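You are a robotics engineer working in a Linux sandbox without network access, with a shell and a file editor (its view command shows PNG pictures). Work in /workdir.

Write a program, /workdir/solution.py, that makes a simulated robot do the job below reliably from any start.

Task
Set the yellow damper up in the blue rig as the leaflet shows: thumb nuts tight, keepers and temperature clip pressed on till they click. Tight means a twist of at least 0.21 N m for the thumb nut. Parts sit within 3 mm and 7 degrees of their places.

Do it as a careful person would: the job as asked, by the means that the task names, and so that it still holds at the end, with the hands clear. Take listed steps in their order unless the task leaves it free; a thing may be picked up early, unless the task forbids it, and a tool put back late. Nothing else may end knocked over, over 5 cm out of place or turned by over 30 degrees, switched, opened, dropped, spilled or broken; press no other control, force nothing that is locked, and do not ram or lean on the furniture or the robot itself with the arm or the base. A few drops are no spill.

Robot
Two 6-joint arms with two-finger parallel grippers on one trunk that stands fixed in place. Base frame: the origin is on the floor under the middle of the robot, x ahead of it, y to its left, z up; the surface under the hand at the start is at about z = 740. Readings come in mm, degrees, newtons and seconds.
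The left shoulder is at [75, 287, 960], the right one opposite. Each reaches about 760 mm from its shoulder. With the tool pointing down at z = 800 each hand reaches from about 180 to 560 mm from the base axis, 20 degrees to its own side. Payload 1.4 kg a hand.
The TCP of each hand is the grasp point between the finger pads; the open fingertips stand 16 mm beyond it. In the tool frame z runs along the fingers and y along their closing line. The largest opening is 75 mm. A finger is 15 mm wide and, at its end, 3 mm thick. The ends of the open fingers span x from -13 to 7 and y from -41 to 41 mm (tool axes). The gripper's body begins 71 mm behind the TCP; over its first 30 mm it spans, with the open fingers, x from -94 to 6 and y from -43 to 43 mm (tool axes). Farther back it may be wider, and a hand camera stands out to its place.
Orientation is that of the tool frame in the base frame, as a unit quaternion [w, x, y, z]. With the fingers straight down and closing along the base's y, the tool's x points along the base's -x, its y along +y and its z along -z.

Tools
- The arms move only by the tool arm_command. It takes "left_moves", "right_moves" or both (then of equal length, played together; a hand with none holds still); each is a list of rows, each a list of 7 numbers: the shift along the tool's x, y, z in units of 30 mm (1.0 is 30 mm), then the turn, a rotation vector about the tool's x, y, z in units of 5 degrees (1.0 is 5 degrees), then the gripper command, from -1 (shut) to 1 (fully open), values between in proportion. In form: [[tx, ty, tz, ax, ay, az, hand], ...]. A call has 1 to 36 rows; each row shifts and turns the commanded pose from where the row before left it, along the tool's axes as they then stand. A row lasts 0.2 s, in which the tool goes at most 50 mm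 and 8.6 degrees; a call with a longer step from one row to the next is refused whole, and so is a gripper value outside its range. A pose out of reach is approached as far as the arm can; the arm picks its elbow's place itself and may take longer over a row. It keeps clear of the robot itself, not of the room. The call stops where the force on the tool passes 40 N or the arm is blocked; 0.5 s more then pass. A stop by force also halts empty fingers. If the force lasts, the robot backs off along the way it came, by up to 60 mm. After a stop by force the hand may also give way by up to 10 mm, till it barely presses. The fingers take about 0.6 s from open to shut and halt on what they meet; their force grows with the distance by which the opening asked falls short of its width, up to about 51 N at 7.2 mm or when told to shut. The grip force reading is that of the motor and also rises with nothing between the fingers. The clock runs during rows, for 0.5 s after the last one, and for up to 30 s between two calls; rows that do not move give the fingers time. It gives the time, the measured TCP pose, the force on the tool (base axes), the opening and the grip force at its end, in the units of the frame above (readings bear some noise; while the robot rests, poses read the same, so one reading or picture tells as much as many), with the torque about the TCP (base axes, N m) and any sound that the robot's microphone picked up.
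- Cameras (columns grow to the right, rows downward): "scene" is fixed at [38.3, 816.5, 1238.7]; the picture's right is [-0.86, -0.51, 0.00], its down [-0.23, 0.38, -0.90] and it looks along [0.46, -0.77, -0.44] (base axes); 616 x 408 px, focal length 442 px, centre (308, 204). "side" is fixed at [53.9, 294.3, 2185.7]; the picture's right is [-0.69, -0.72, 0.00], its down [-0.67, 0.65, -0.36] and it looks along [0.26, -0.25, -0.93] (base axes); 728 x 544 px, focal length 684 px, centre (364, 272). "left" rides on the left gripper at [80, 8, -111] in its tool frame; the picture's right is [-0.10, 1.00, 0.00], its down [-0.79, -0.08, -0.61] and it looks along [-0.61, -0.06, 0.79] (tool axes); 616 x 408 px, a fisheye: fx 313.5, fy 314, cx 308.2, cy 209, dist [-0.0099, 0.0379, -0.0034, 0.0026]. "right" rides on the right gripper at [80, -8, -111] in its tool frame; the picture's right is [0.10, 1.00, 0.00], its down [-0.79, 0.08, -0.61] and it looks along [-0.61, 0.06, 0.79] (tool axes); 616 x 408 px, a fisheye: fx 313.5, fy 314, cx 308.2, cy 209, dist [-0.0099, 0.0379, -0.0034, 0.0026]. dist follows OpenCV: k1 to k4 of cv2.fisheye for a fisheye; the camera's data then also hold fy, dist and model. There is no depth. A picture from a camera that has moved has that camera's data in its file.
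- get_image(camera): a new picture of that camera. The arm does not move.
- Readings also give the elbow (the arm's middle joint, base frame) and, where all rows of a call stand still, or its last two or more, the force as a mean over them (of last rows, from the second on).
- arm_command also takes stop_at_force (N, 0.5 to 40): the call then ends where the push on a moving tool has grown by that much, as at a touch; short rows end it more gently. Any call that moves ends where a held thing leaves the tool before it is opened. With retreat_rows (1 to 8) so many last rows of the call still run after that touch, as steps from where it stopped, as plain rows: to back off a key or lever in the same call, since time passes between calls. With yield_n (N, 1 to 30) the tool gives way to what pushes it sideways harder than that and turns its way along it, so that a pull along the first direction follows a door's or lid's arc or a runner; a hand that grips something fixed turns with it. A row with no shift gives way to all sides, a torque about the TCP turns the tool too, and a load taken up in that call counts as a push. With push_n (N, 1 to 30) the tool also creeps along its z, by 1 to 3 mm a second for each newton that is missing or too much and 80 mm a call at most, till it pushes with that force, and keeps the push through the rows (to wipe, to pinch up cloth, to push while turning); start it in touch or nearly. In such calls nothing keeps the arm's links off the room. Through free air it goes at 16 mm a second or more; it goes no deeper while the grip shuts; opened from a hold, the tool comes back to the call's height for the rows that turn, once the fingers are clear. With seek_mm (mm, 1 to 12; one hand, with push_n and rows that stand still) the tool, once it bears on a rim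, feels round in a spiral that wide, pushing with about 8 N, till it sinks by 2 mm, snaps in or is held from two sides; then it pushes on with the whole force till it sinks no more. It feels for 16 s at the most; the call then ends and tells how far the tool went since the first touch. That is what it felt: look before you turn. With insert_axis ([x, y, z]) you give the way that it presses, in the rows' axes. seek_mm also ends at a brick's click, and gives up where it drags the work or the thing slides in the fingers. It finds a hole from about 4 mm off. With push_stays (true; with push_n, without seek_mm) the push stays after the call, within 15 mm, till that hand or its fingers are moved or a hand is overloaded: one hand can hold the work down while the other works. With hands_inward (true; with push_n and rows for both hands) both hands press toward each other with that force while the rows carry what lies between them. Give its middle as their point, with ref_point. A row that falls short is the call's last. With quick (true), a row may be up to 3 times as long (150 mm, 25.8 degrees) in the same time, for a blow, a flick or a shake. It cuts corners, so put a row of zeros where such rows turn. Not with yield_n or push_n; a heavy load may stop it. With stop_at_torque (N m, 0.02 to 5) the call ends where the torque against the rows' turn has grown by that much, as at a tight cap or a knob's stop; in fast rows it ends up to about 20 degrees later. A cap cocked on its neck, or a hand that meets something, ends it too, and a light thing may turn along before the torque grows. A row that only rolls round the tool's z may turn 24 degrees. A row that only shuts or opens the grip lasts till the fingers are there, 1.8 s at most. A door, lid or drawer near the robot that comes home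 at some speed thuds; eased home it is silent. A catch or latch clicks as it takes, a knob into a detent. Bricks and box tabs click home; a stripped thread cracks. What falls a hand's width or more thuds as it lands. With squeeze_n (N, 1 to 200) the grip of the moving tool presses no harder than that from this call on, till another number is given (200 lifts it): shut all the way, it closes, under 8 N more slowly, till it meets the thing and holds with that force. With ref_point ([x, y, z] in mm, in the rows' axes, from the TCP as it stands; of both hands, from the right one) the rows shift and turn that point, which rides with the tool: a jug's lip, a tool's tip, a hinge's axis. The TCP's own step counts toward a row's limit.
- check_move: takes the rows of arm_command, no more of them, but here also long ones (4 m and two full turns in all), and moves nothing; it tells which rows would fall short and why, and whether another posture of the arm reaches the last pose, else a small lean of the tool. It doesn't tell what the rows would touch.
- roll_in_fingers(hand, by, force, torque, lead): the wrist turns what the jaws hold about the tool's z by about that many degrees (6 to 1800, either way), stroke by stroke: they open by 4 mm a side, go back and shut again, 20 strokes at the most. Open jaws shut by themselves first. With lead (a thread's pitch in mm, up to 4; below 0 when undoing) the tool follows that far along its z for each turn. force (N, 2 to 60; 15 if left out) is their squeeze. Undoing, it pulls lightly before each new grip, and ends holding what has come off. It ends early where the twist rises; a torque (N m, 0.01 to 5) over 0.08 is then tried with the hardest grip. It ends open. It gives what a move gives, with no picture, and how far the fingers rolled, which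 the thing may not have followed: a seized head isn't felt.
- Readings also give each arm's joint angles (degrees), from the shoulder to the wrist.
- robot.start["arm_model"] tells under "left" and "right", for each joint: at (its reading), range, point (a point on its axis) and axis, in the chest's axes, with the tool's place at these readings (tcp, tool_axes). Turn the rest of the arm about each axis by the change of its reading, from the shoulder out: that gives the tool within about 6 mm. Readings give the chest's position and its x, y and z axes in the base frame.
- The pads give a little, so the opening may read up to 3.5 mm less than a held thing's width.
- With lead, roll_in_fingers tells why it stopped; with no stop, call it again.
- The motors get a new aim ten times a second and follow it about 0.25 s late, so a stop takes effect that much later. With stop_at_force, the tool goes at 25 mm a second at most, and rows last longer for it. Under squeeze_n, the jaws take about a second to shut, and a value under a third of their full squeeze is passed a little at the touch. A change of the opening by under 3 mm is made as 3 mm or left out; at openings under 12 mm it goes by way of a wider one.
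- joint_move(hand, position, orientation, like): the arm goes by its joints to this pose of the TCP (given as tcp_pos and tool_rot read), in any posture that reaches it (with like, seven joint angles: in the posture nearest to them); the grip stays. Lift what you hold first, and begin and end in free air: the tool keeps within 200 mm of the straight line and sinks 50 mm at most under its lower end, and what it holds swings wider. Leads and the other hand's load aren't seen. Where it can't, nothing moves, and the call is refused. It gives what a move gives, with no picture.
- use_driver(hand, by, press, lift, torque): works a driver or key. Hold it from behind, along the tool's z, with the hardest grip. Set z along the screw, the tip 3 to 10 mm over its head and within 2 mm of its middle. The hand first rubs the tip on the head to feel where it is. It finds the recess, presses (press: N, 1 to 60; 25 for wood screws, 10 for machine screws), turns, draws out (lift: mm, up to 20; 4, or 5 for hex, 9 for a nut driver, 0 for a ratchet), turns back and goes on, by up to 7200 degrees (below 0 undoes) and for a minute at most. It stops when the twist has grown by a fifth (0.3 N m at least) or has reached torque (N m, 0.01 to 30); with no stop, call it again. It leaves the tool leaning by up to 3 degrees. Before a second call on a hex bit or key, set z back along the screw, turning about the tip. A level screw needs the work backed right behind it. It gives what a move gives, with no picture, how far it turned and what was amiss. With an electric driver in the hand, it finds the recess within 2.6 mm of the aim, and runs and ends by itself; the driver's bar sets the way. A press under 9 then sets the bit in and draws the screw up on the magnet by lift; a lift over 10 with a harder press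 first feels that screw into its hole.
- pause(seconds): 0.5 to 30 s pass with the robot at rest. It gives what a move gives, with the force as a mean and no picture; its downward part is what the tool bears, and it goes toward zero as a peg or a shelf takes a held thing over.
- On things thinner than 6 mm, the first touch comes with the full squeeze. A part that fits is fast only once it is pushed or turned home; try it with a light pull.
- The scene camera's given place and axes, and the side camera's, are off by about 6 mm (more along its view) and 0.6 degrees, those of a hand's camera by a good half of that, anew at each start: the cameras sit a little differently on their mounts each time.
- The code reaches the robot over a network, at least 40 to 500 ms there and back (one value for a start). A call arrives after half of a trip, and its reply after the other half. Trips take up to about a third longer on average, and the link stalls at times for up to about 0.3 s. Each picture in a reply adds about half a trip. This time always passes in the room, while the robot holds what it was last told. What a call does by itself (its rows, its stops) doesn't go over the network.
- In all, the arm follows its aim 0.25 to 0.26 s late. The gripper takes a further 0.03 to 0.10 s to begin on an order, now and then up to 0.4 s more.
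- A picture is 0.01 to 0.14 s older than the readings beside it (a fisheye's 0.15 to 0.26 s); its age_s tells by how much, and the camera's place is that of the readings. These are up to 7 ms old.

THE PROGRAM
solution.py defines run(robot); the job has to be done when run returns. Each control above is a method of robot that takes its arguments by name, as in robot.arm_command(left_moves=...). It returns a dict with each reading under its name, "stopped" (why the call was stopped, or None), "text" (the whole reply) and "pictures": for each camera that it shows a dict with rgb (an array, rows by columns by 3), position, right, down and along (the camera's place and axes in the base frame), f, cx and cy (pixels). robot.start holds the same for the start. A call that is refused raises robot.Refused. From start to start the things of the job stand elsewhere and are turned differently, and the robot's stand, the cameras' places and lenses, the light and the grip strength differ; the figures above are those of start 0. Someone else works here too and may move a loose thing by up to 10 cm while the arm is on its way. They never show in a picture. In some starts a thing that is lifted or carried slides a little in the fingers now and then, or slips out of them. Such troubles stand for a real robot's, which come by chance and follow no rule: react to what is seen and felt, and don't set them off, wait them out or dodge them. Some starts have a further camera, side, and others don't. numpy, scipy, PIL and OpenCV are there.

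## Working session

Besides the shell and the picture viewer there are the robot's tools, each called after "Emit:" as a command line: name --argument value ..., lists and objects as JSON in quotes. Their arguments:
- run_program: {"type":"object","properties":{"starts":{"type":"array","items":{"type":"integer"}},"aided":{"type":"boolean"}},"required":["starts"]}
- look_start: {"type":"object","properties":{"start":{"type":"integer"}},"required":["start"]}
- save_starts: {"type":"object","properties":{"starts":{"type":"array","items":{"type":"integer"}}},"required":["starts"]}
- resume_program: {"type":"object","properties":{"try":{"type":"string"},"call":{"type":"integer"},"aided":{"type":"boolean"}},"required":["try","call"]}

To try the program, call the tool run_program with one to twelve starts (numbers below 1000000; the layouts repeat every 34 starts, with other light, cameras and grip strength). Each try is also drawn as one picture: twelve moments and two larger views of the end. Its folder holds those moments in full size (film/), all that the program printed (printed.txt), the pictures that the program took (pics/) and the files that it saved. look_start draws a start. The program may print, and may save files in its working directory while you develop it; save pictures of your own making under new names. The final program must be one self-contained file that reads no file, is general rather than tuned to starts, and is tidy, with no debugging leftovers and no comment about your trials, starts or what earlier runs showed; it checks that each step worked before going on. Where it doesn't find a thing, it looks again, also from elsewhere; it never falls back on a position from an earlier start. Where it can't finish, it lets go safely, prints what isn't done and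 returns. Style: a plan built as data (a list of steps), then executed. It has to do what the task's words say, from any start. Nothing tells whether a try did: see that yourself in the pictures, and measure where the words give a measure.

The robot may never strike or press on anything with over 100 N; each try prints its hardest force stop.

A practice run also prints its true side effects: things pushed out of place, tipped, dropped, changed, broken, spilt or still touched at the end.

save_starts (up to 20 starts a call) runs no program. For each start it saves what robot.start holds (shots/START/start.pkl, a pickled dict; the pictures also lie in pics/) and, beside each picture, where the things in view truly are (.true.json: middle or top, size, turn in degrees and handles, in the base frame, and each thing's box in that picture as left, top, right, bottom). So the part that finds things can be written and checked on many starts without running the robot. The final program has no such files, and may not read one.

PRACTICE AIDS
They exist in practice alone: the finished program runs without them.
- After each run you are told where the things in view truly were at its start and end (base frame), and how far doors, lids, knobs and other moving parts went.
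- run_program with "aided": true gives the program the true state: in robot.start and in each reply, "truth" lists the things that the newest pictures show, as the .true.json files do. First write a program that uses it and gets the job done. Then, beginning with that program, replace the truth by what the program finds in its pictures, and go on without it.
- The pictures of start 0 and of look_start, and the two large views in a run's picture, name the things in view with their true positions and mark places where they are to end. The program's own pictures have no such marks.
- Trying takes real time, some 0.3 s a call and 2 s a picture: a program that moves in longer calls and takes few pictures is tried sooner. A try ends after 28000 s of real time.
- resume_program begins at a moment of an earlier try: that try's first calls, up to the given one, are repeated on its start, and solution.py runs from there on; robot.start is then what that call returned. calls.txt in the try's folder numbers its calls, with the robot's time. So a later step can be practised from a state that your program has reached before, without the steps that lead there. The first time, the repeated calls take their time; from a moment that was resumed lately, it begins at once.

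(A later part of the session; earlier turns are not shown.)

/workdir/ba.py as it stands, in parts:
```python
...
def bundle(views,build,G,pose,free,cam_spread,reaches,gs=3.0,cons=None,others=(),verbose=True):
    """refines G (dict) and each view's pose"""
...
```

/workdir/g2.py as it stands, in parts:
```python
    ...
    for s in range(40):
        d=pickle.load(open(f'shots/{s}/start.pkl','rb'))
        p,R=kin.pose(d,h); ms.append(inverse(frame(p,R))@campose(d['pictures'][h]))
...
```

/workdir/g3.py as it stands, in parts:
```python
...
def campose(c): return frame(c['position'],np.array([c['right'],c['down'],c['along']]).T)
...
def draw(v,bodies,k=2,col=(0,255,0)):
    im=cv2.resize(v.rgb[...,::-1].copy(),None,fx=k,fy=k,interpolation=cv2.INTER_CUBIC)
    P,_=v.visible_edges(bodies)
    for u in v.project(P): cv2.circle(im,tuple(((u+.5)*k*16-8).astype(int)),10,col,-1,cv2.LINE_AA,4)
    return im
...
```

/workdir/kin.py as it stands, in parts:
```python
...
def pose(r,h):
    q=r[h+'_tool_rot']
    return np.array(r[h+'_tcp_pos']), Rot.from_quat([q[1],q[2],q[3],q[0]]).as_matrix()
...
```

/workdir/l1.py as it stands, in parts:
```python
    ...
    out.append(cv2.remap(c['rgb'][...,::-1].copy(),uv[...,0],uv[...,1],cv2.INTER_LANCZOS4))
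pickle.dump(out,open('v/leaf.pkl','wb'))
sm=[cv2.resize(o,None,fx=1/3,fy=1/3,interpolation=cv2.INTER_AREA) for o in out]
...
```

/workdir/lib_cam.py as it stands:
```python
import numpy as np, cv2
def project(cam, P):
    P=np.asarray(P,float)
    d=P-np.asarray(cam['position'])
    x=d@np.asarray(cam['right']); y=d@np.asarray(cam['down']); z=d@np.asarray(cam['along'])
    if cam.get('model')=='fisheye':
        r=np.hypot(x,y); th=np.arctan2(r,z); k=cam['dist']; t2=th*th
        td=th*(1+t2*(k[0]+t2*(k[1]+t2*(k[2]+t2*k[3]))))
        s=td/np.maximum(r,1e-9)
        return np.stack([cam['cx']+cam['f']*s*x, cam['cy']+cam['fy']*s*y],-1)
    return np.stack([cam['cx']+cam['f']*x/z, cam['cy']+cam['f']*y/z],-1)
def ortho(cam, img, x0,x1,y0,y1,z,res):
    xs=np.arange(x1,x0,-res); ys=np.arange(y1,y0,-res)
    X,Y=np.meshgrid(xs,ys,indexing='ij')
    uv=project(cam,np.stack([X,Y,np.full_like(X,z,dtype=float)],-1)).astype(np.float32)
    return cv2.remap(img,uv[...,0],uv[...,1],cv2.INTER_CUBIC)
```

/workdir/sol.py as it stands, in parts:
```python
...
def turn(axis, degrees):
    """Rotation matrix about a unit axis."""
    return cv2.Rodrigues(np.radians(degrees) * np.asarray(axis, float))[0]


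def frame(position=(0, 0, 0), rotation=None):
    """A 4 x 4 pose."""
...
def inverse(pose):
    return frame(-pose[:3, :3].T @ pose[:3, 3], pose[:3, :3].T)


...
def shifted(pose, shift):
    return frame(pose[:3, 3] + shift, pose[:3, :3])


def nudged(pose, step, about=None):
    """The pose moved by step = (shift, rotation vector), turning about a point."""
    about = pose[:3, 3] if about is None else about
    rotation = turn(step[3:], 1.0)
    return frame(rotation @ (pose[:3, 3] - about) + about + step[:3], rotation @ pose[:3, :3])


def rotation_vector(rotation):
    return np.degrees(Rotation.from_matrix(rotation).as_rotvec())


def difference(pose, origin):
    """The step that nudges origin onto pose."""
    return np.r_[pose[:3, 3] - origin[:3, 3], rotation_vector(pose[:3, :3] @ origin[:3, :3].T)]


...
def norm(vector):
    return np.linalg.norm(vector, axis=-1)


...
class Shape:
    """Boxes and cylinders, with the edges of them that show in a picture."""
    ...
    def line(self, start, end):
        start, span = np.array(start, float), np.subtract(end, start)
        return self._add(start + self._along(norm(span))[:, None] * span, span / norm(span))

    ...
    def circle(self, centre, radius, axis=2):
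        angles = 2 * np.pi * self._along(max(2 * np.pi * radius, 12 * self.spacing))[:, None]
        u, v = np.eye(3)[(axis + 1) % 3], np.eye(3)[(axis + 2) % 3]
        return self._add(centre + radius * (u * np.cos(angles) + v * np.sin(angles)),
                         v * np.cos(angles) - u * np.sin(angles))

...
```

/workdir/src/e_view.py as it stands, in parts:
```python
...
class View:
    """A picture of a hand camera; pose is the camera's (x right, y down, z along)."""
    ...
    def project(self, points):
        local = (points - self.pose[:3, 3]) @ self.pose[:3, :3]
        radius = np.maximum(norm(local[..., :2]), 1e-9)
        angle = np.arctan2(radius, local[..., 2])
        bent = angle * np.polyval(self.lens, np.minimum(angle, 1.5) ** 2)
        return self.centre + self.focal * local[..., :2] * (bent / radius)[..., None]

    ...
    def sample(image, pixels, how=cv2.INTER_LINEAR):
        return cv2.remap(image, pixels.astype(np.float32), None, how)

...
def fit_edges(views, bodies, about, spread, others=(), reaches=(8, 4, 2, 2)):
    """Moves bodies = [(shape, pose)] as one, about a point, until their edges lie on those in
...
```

View /workdir/v/a.png

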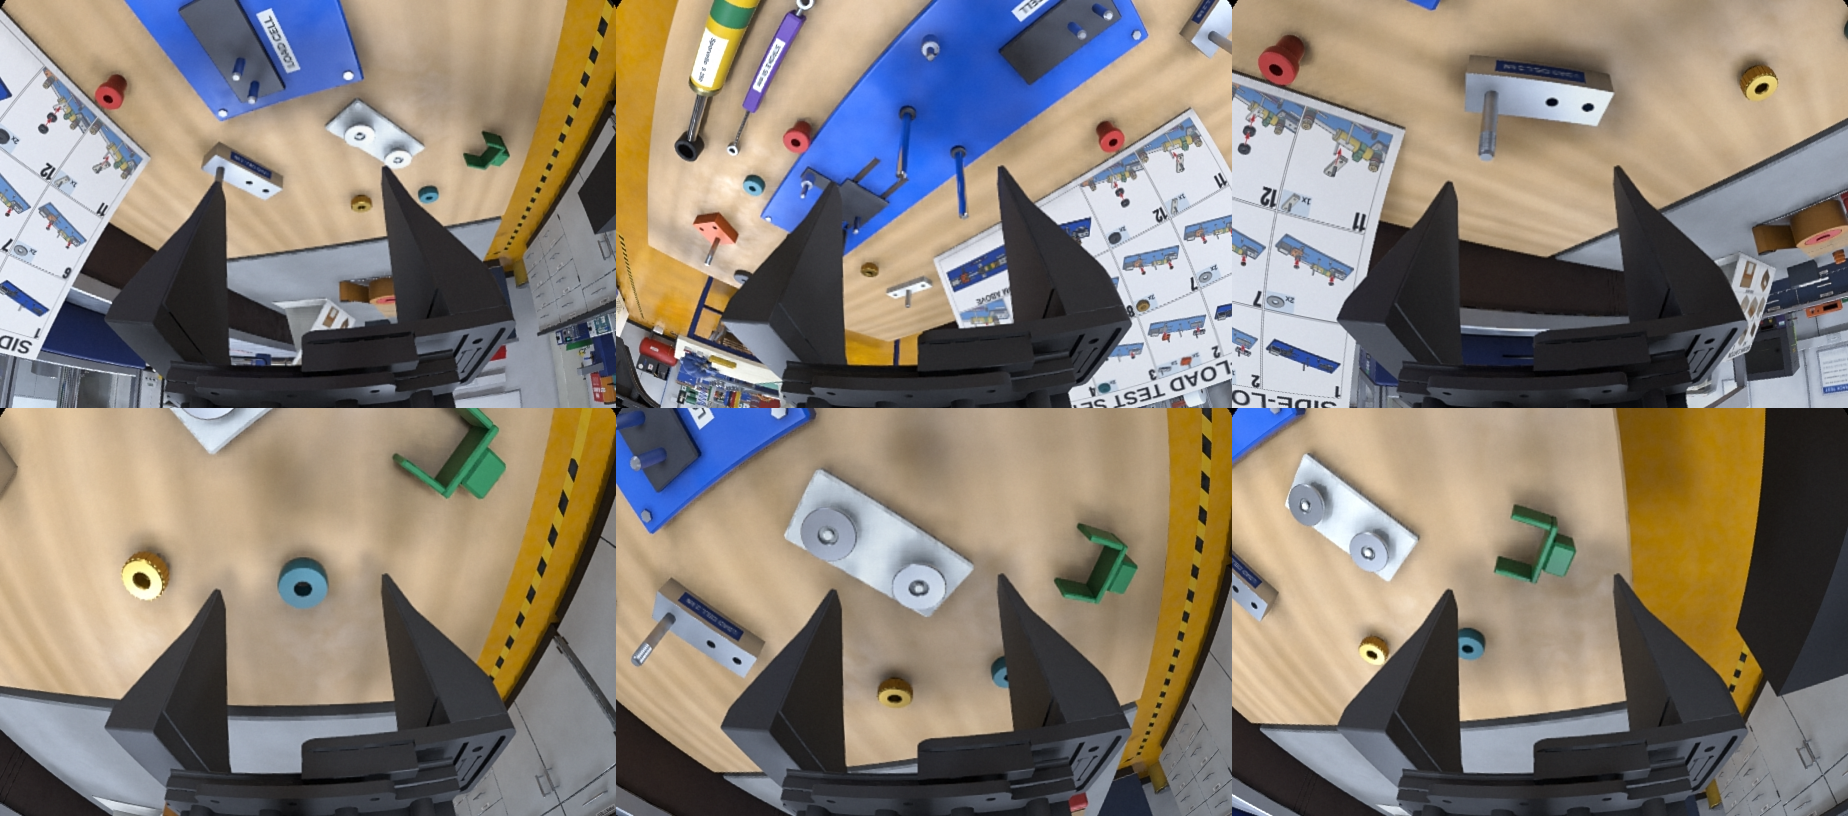

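```bash
cd /workdir; cat > t0.py <<'E'
import pickle,cv2,numpy as np
l=pickle.load(open('v/leaf.pkl','rb'))
print(len(l),l[0].shape)
sm=[cv2.resize(o,None,fx=1/4,fy=1/4,interpolation=cv2.INTER_AREA) for o in l]
for i,s in enumerate(sm): cv2.putText(s,str(i),(2,20),0,0.7,(0,0,255),2)
cv2.imwrite('v/a.png',np.vstack([np.hstack(sm[i*5:i*5+5]) if len(sm[i*5:i*5+5])==5 else np.hstack(sm[i*5:]+[sm[0]*0]*(5-len(sm[i*5:]))) for i in range(4)]))
E
python t0.py
```

```text
18 (1100, 1534, 3)
```

View /workdir/v/a.png

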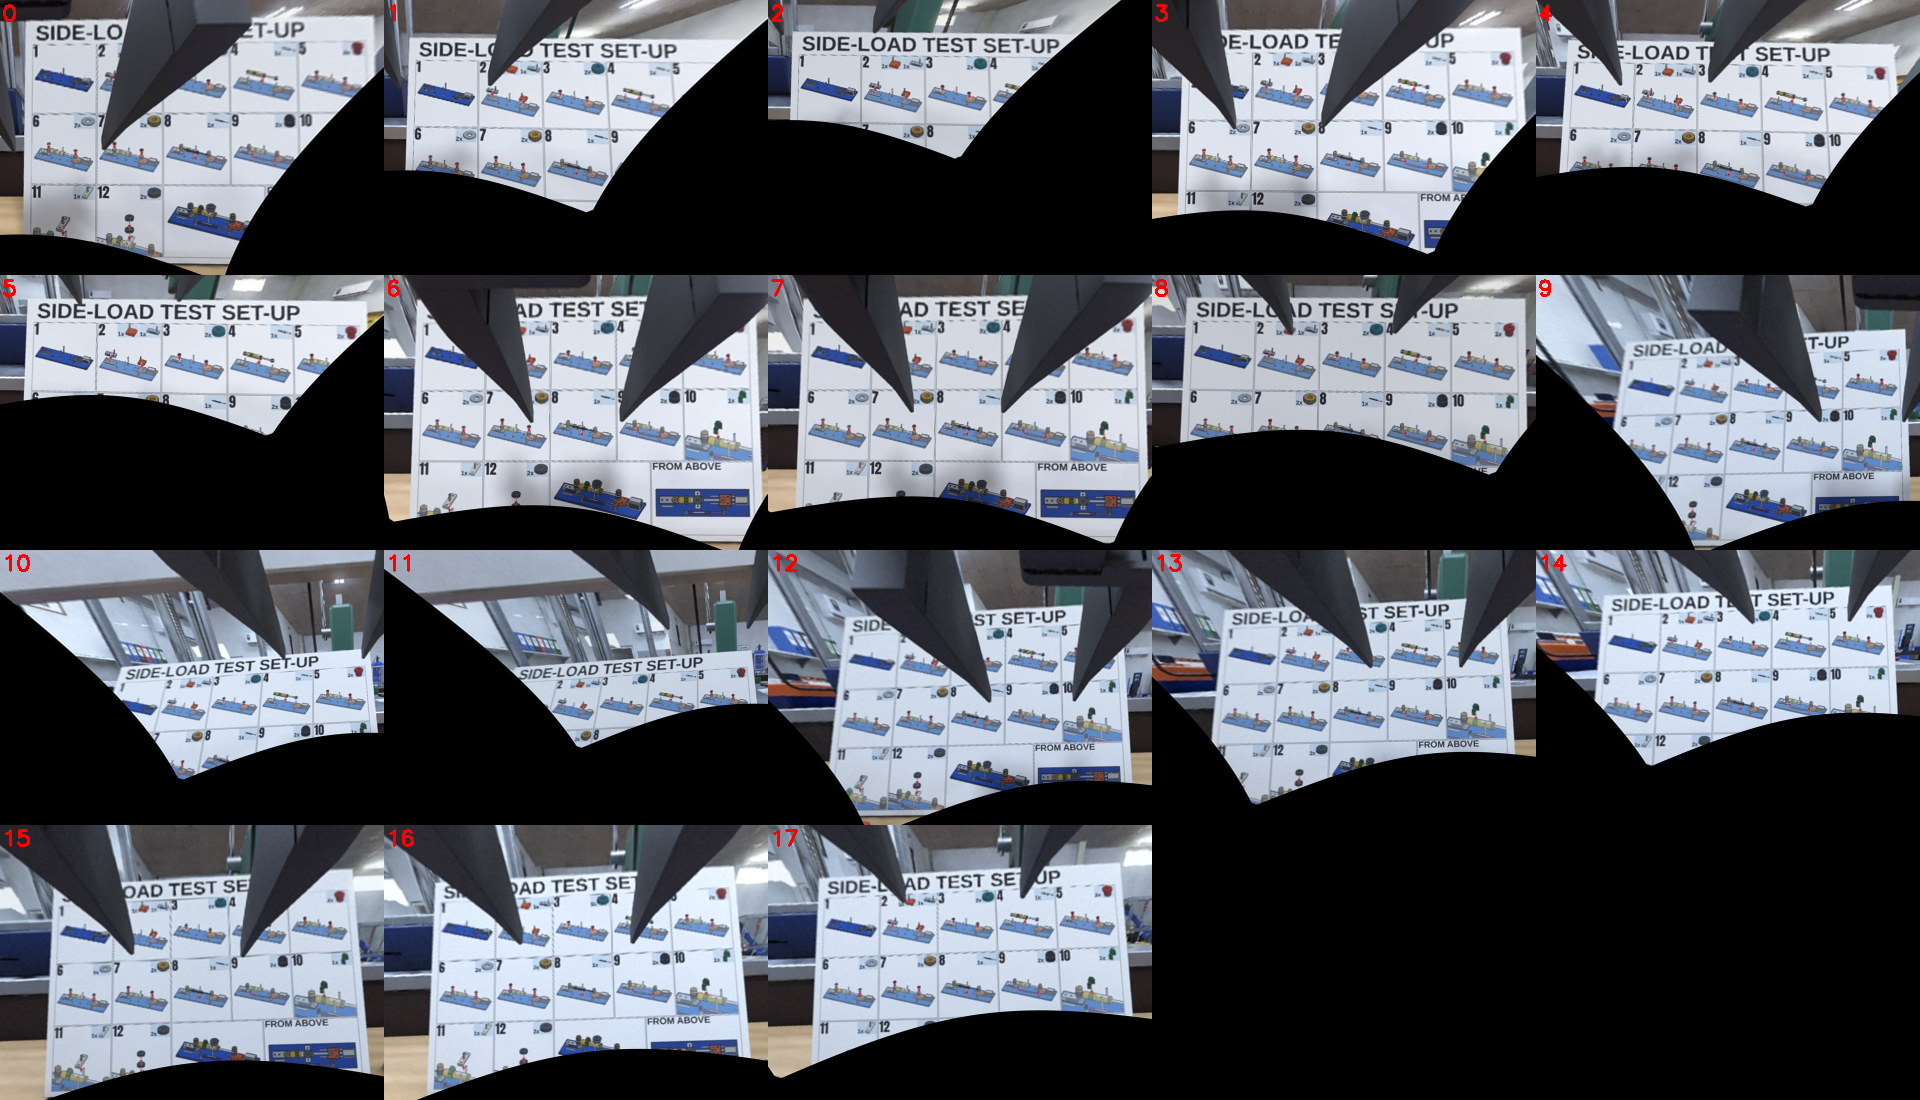

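```bash
cd /workdir; cat > t0.py <<'E'
import pickle,cv2,numpy as np
l=pickle.load(open('v/leaf.pkl','rb'))
cv2.imwrite('v/a.png',l[6][150:1100,100:1534])
E
python t0.py
```

```text
(no output)
```

View /workdir/v/a.png

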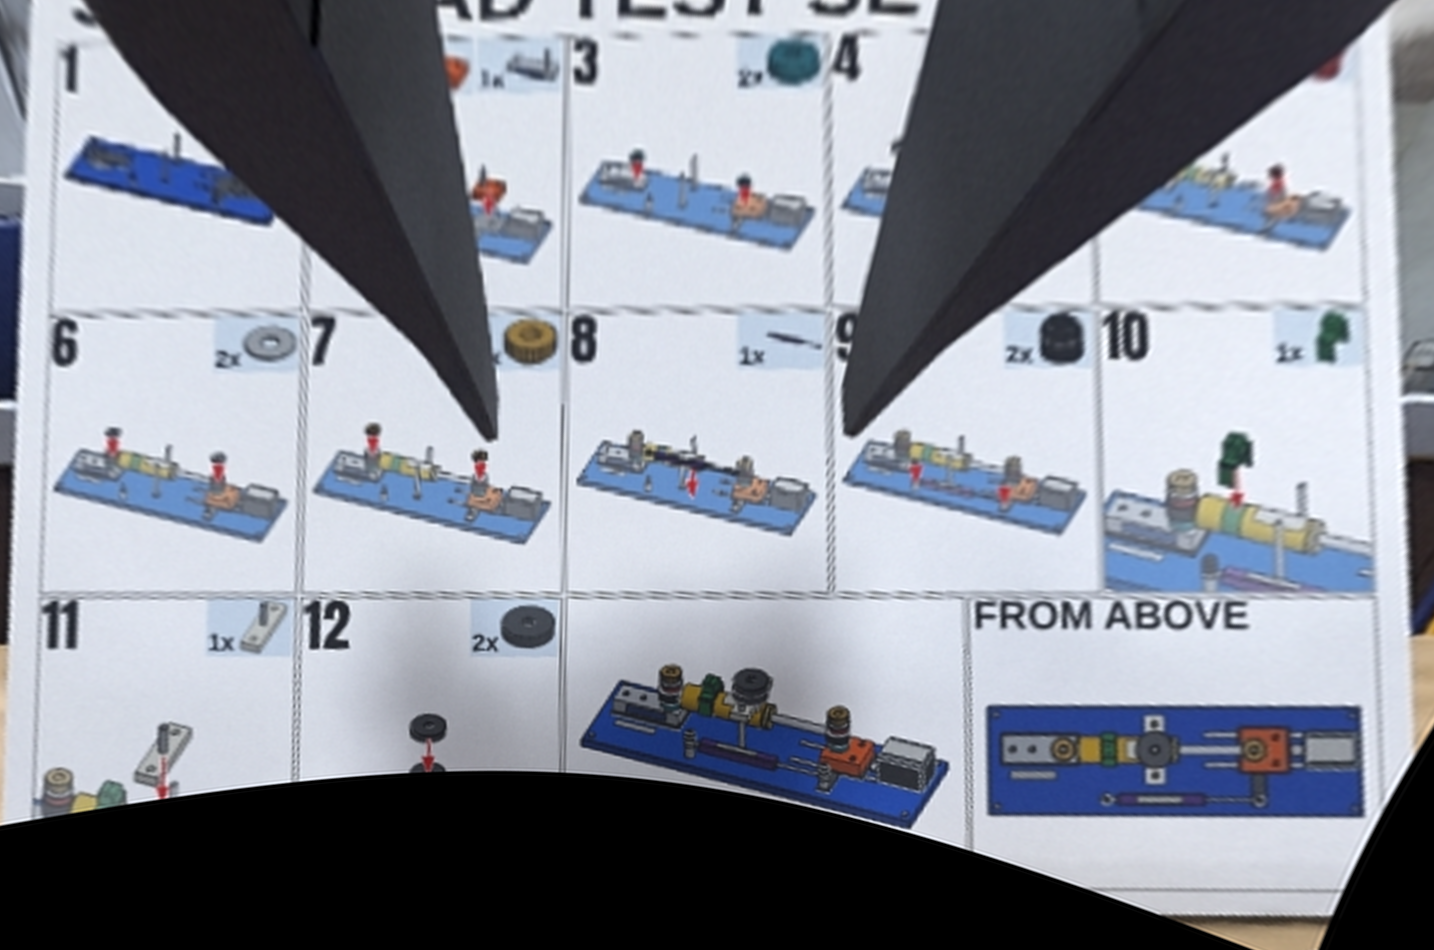

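```bash
cd /workdir; cat > t0.py <<'E'
import pickle,cv2,numpy as np
L=pickle.load(open('runs/007_start6/log.pkl','rb'))
print([(c['cam'],c['tag'],c['read'][c['cam']+'_grip_width']) for c in L])
ims=[]
for i in (0,4,8,10):
    im=L[i]['rgb'][150:,90:540,::-1].astype(float)/255
    im=(im**0.55*255).astype(np.uint8)
    ims.append(cv2.resize(im,None,fx=2,fy=2,interpolation=cv2.INTER_CUBIC))
cv2.imwrite('v/a.png',np.vstack([np.hstack(ims[:2]),np.hstack(ims[2:])]))
E
python t0.py
```

```text
[('left', 1, 74.9), ('right', 1, 74.9), ('left', 0.6, 60.2), ('right', 0.6, 60.2), ('left', 0.2, 45.1), ('right', 0.2, 45.1), ('left', -0.2, 30.1), ('right', -0.2, 30.1), ('left', -0.6, 15.0), ('right', -0.6, 15.0), ('left', -1, 0.0), ('right', -1, 0.0)]
```

View /workdir/v/a.png

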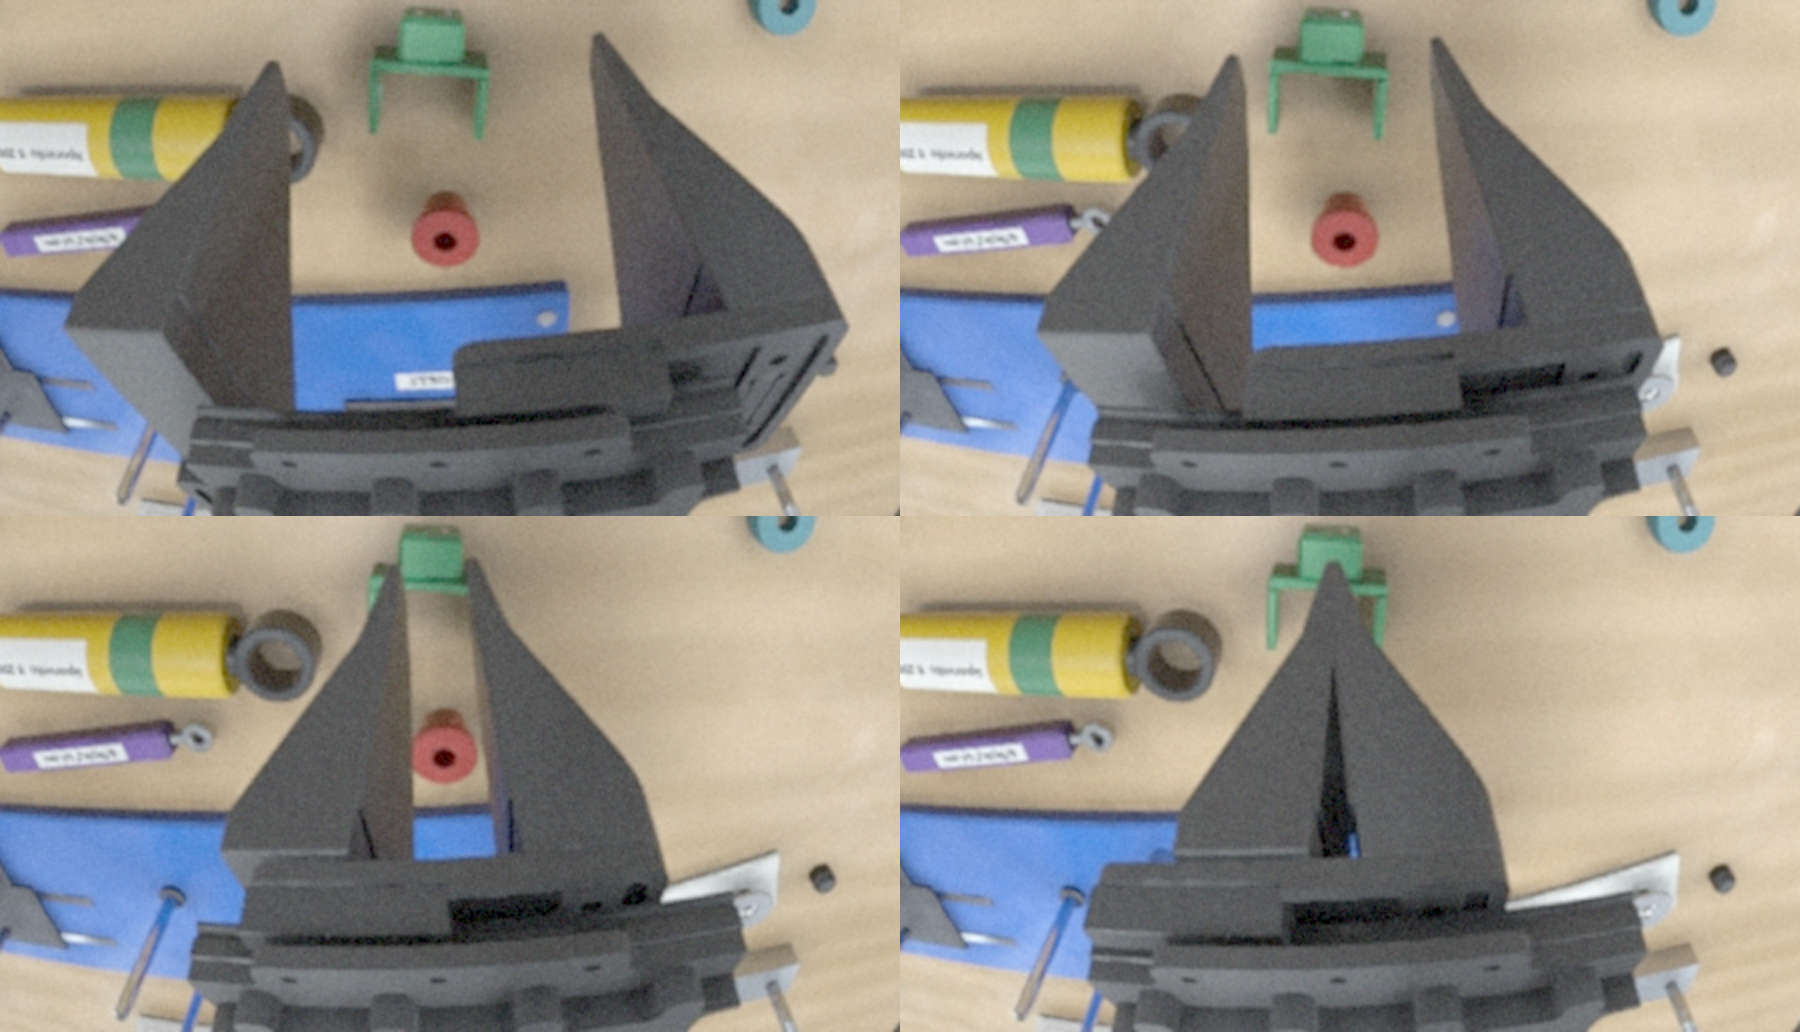

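```bash
cd /workdir; cat > t0.py <<'E'
from g3 import *
L=pickle.load(open('runs/007_start6/log.pkl','rb'))
out=[]
for i in (0,1):
    c=L[i];h=c['cam'];T=frame(*kin.pose(c['read'],h));M=inverse(T)@campose(c)
    print(M[:3,3],rotation_vector(M[:3,:3]))
    v=View(c,M)
    for y in (-37.5,37.5):
        res=.25
        a,b=np.meshgrid(np.arange(-70,40,res),np.arange(-90,30,res))
        P=np.stack([a,a*0+y,b],-1)
        im=View.sample(c['rgb'][...,::-1].copy(),v.project(P),cv2.INTER_CUBIC)
        im=((im/255)**.55*255).astype(np.uint8)
        for x in range(-70,40,10): cv2.line(im,(int((x+70)/res),0),(int((x+70)/res),8),(0,0,255));cv2.putText(im,str(x),(int((x+70)/res),20),0,.4,(0,0,255))
        for z in range(-90,30,10):
            cv2.putText(im,str(z),(0,int((z+90)/res)),0,.4,(0,0,255))
            for x in range(-70,40,10): cv2.circle(im,(int((x+70)/res),int((z+90)/res)),1,(0,255,0),-1)
        out.append(im)
cv2.imwrite('v/a.png',np.hstack(out))
E
python t0.py
```

```text
[  79.77    7.8  -111.16] [-28.6  -31.31  91.68]
[  79.66   -8.45 -109.56] [-30.65 -27.77  81.06]
```

View /workdir/v/a.png

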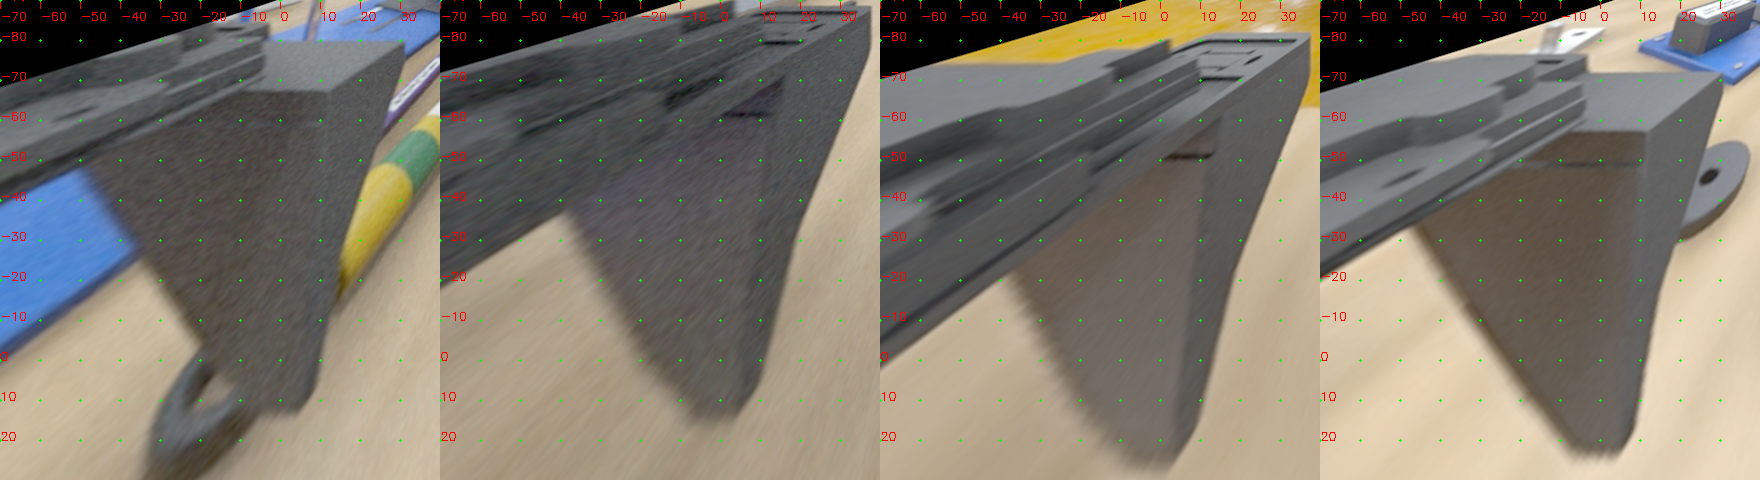

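```bash
cd /workdir; cat > t0.py <<'E'
import pickle,cv2,numpy as np,json,glob
from lib_cam import *
ims=[];zs=[]
for s in range(34):
    st=pickle.load(open(f'shots/{s}/start.pkl','rb'));c=st['pictures']['side']
    o=ortho(c,c['rgb'][...,::-1].copy(),120,900,-720,780,745,3.9)
    cv2.putText(o,str(s),(2,16),0,.6,(0,0,255),2);ims.append(o)
    t=json.load(open(glob.glob(f'shots/{s}/pics/*side.true.json')[0]))
    zs.append(min(x['foot_top_z'][0] for x in t['things']))
print(zs)
ims.append(ims[0]*0)
cv2.imwrite('v/a.png',np.vstack([np.hstack(ims[i*5:i*5+5]) for i in range(7)]))
E
python t0.py
```

```text
[740.0, 740.0, 740.0, 740.0, 740.0, 740.0, 740.0, 740.0, 740.0, 740.0, 740.0, 740.0, 740.0, 740.0, 740.0, 740.0, 740.0, 740.0, 740.0, 740.0, 740.0, 740.0, 740.0, 740.0, 740.0, 740.0, 740.0, 740.0, 740.0, 740.0, 740.0, 740.0, 740.0, 740.0]
```

View /workdir/v/a.png

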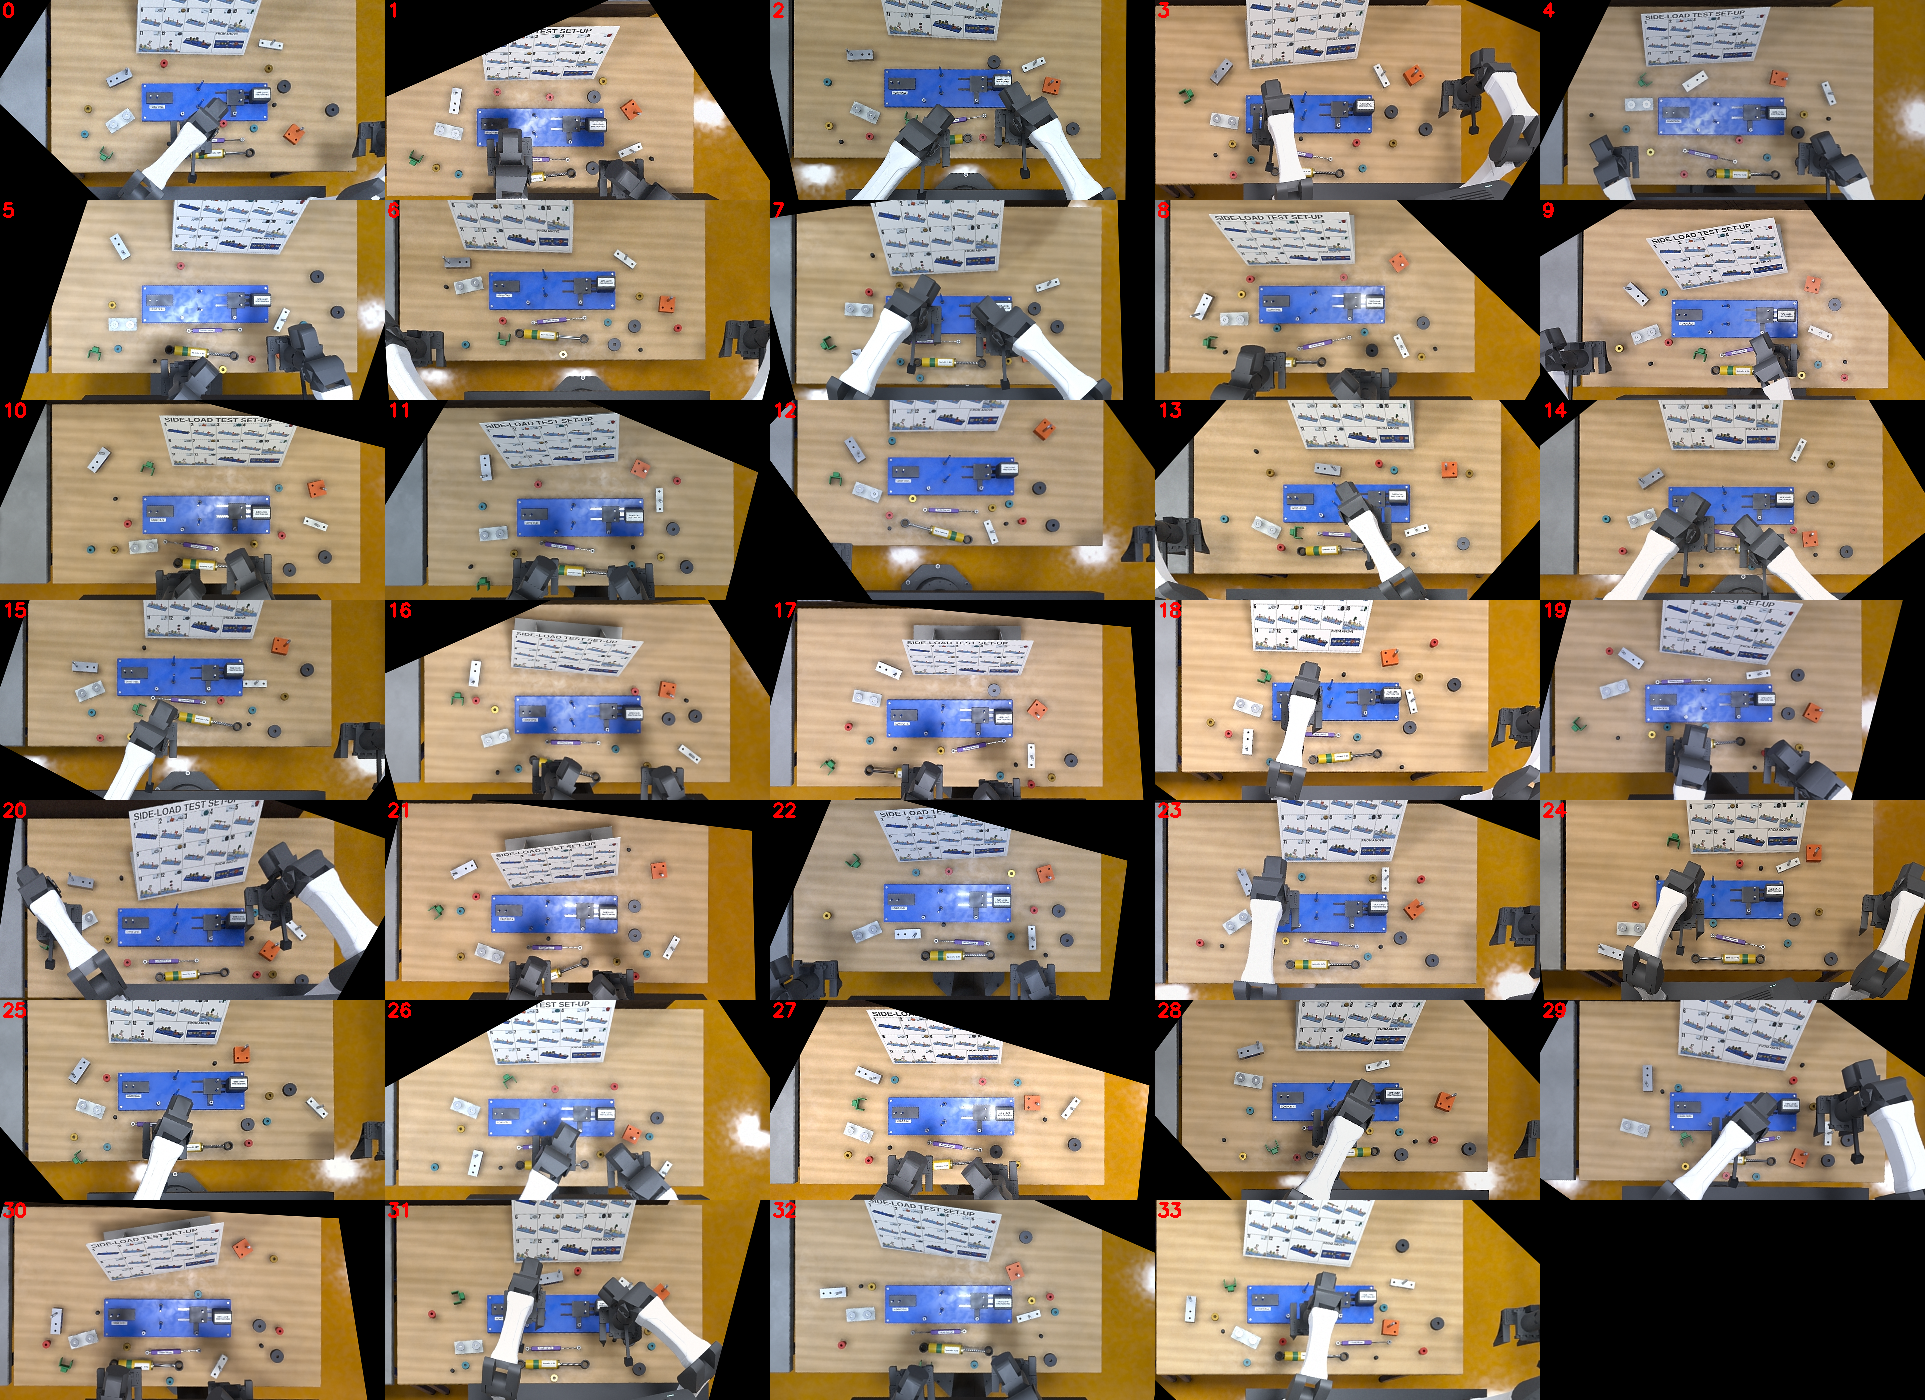

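```bash
cd /workdir; cat > m1.py <<'E'
from g3 import *
import glob
MR={'left':[-28.4471,-31.3555,91.7581],'right':[-30.5768,-27.7167,81.0944]}
M0={'left':frame([80.3,7.8,-111.1],turn(MR['left'],1)),'right':frame([80.3,-7.8,-111.1],turn(MR['right'],1))}
V=[]
for s in range(40):
    st=pickle.load(open(f'shots/{s}/start.pkl','rb'))
    for h in ('left','right'):
        c=st['pictures'][h];T=frame(*kin.pose(st,h));V.append((h,s,View(c,inverse(T)@campose(c))))
for h in ('left','right'):
    P=np.array([v.pose[:3,3] for g,s,v in V if g==h]);print(h,P.mean(0),P.std(0))
    print(np.array([rotation_vector(v.pose[:3,:3]) for g,s,v in V if g==h]).std(0))
# tip = darkest topmost pixel of each finger
out=[]
for h,s,v in V[:24]:
    im=v.rgb[130:260,170:450,::-1].copy()
    for y in (-39,39):
        u=v.project(np.array([[5,y,15.]]))[0]-[170,130];cv2.circle(im,tuple(u.round().astype(int)),2,(0,0,255),-1)
    out.append(im)
cv2.imwrite('v/a.png',np.vstack([np.hstack(out[i*6:i*6+6]) for i in range(4)]))
E
OMP_NUM_THREADS=1 python m1.py
```

```text
left [  80.17    7.82 -110.95] [0.52 0.7  0.15]
[0.07 0.08 0.08]
right [  80.62   -8.05 -111.37] [0.75 0.66 0.39]
[0.06 0.07 0.07]
```

View /workdir/v/a.png

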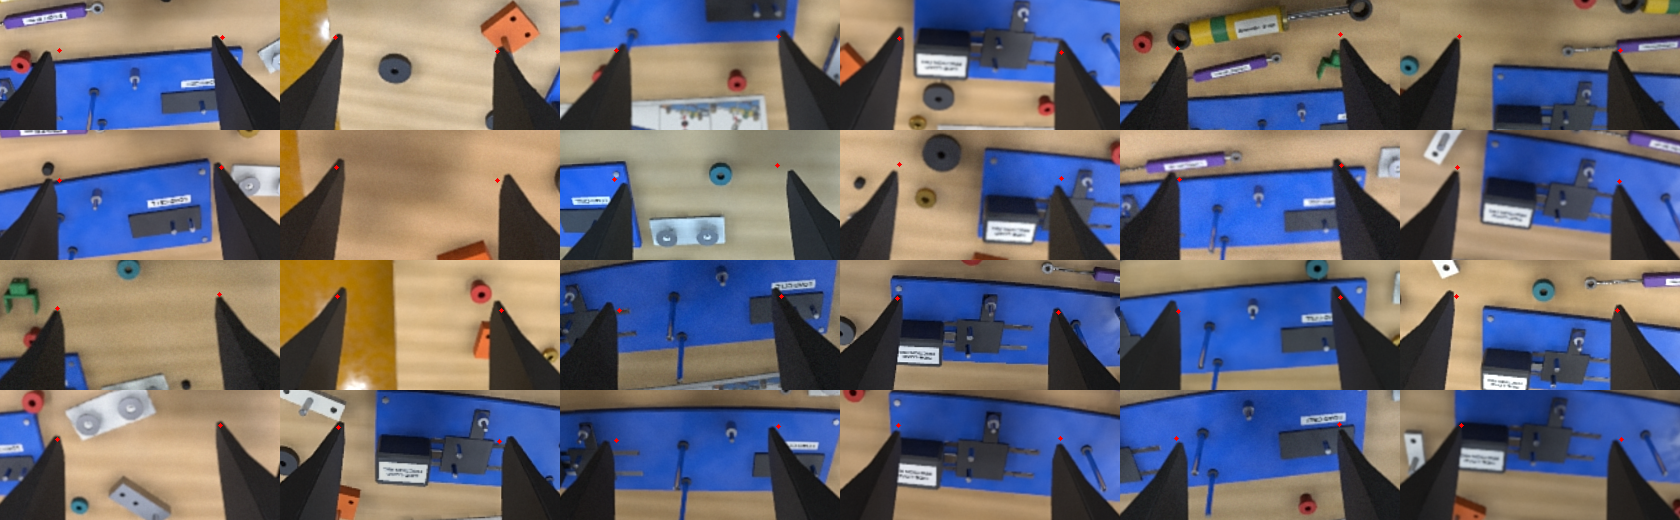

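```bash
cd /workdir; cat > m2.py <<'E'
from g3 import *
from ba import *
F=dict(xa0=-10,za0=14,xa1=-15,xa2=-41,ya=0,xt=4,zt=15,t0=3,xb1=7,t1=7.5,zb1=-8,xb2=9,t2=20,tb=3.5)
def fingers(g,w=75):
    s=Shape(1.0)
    for k in (-1,1):
        y=lambda t:k*(w/2+t)
        s.spacing=1.5
        s.line((g['xa0'],y(g['ya']),14),(g['xa1'],y(g['ya']),7)).line((g['xa1'],y(g['ya']),7),(g['xa2'],y(g['ya']),-35))
        s.line((6,y(g['tb']),11),(g['xb1'],y(g['t1']),g['zb1'])).line((g['xb1'],y(g['t1']),g['zb1']),(g['xb2'],y(g['t2']),-45))
        s.spacing=.25
        s.line((g['xt'],y(.5),g['zt']),(g['xt'],y(2.5),g['zt']))
    return s
def tips(v,w=75):
    g=cv2.GaussianBlur(v.rgb.astype(np.float32).max(2),(0,0),1)
    best=None
    S=fingers(F,w);P=S.points;out=P.copy();inn=P.copy()
    a=v.project(P);n=v.project(P+.1*S.tangents)-a;n=n[:,::-1]*(1,-1);n/=norm(n)[:,None]
    c=np.where(P[:,1:2]>0,v.project(np.array([[0,w/2+1.5,-8.]])),v.project(np.array([[0,-w/2-1.5,-8.]])))
    n*=np.sign(((a-c)*n).sum(1))[:,None]
    d=np.stack(np.meshgrid(np.arange(-24,25),np.arange(-24,25)),-1).reshape(-1,1,2)
    sc=np.tanh((View.sample(g,a+2*n+d)-View.sample(g,a-2*n+d))/30).mean(1)
    k=d[sc.argmax(),0]
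    v.pose=shifted(v.pose,-v.pose[:3,:2]@k*140/313)
    return sc.max()
V=[]
for s in range(40):
    st=pickle.load(open(f'shots/{s}/start.pkl','rb'))
    for h in ('left','right'):
        c=st['pictures'][h];T=frame(*kin.pose(st,h));v=View(c,inverse(T)@campose(c));v.p0=v.pose.copy();v.h=h;v.sc=tips(v);V.append(v)
print(np.round([v.sc for v in V],2))
V=[v for v in V if v.sc>.55]
def gauge():
    d=np.array([difference(v.pose,v.p0) for v in V]);print('mean',d.mean(0),'std',d.std(0));return d
for it in range(4):
    S=fingers(F)
    for v in V:
        # prior about the given mount
        d=difference(v.pose,v.p0)
        f=fit_edges([v],[(S,frame())],v.pose[:3,3],[3,3,3,.01,.01,.01],reaches=(4,2))
        v.pose=inverse(nudged(frame(),f.step,v.pose[:3,3]))@v.pose;v.f=f
    m=gauge().mean(0)[:3]
    for v in V: v.pose=shifted(v.pose,-m)
    F=bundle(V,fingers,F,frame(),['xa0','xa1','xa2','ya','zt','xb1','t1','zb1','xb2','t2','tb'],[.01]*6,(5,3,2,2),gs=2)
print(np.round([v.f.support for v in V],2))
pickle.dump(F,open('v/F.pkl','wb'))
cv2.imwrite('v/a.png',np.vstack([np.hstack([draw(v,[(fingers(F),frame())],2)[280:660,240:1040] for v in V[i*2:i*2+2]]) for i in range(3)]))
E
OMP_NUM_THREADS=1 python m2.py
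```

```text
[0.75 0.85 0.86 0.94 0.85 0.86 0.74 0.81 0.78 0.84 0.87 0.91 0.84 0.72 0.84 0.82 0.88 0.71 0.87 0.66 0.78 0.87 0.86 0.85 0.86 0.79 0.83 0.87 0.87 0.75 0.84 0.87 0.87 0.9  0.83 0.87 0.86 0.68 0.84
 0.72 0.82 0.91 0.84 0.77 0.88 0.81 0.91 0.93 0.83 0.85 0.84 0.86 0.85 0.87 0.81 0.83 0.8  0.86 0.64 0.79 0.87 0.81 0.8  0.89 0.86 0.86 0.82 0.74 0.82 0.86 0.82 0.85 0.87 0.89 0.93 0.8  0.7  0.84
 0.77 0.84]
mean [ 0.5   0.29  3.3  -0.    0.    0.  ] std [2.94 2.38 2.95 0.   0.   0.  ]
support 0.715 xa0=-5.60(0.35) xa1=-13.04(0.20) xa2=-40.42(0.20) ya=0.05(0.04) zt=18.73(0.04) xb1=8.21(0.15) t1=6.29(0.10) zb1=-13.78(0.28) xb2=7.91(0.19) t2=19.56(0.22) tb=3.74(0.03)
mean [-0.04  0.31  0.23  0.   -0.   -0.01] std [3.04 2.36 3.33 0.   0.   0.  ]
support 0.743 xa0=-6.17(0.35) xa1=-13.63(0.20) xa2=-41.22(0.20) ya=0.27(0.04) zt=18.73(0.04) xb1=8.01(0.15) t1=6.50(0.10) zb1=-14.03(0.26) xb2=7.75(0.19) t2=19.71(0.22) tb=3.77(0.03)
mean [ 0.02  0.28 -0.06  0.   -0.   -0.03] std [3.05 2.37 3.36 0.01 0.   0.  ]
support 0.761 xa0=-7.05(0.34) xa1=-14.42(0.20) xa2=-41.95(0.19) ya=0.44(0.04) zt=18.75(0.04) xb1=7.71(0.15) t1=6.69(0.10) zb1=-13.64(0.25) xb2=7.52(0.18) t2=19.98(0.21) tb=3.76(0.03)
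mean [ 0.02  0.26 -0.06  0.   -0.   -0.04] std [3.06 2.38 3.37 0.01 0.   0.01]
support 0.777 xa0=-7.86(0.33) xa1=-15.16(0.20) xa2=-42.62(0.19) ya=0.59(0.04) zt=18.75(0.04) xb1=7.43(0.14) t1=6.87(0.10) zb1=-13.28(0.25) xb2=7.31(0.18) t2=20.23(0.21) tb=3.75(0.03)
[0.78 0.85 0.8  0.82 0.84 0.87 0.76 0.81 0.85 0.76 0.78 0.86 0.82 0.84 0.81 0.87 0.82 0.87 0.82 0.9  0.84 0.87 0.87 0.81 0.85 0.8  0.84 0.89 0.87 0.83 0.79 0.85 0.89 0.86 0.85 0.89 0.87 0.88 0.82
 0.81 0.79 0.82 0.86 0.89 0.78 0.84 0.74 0.9  0.81 0.78 0.84 0.89 0.84 0.81 0.83 0.84 0.77 0.9  0.8  0.87 0.84 0.86 0.86 0.86 0.83 0.9  0.77 0.88 0.77 0.84 0.81 0.89 0.82 0.89 0.89 0.85 0.86 0.87
 0.87 0.81]
```

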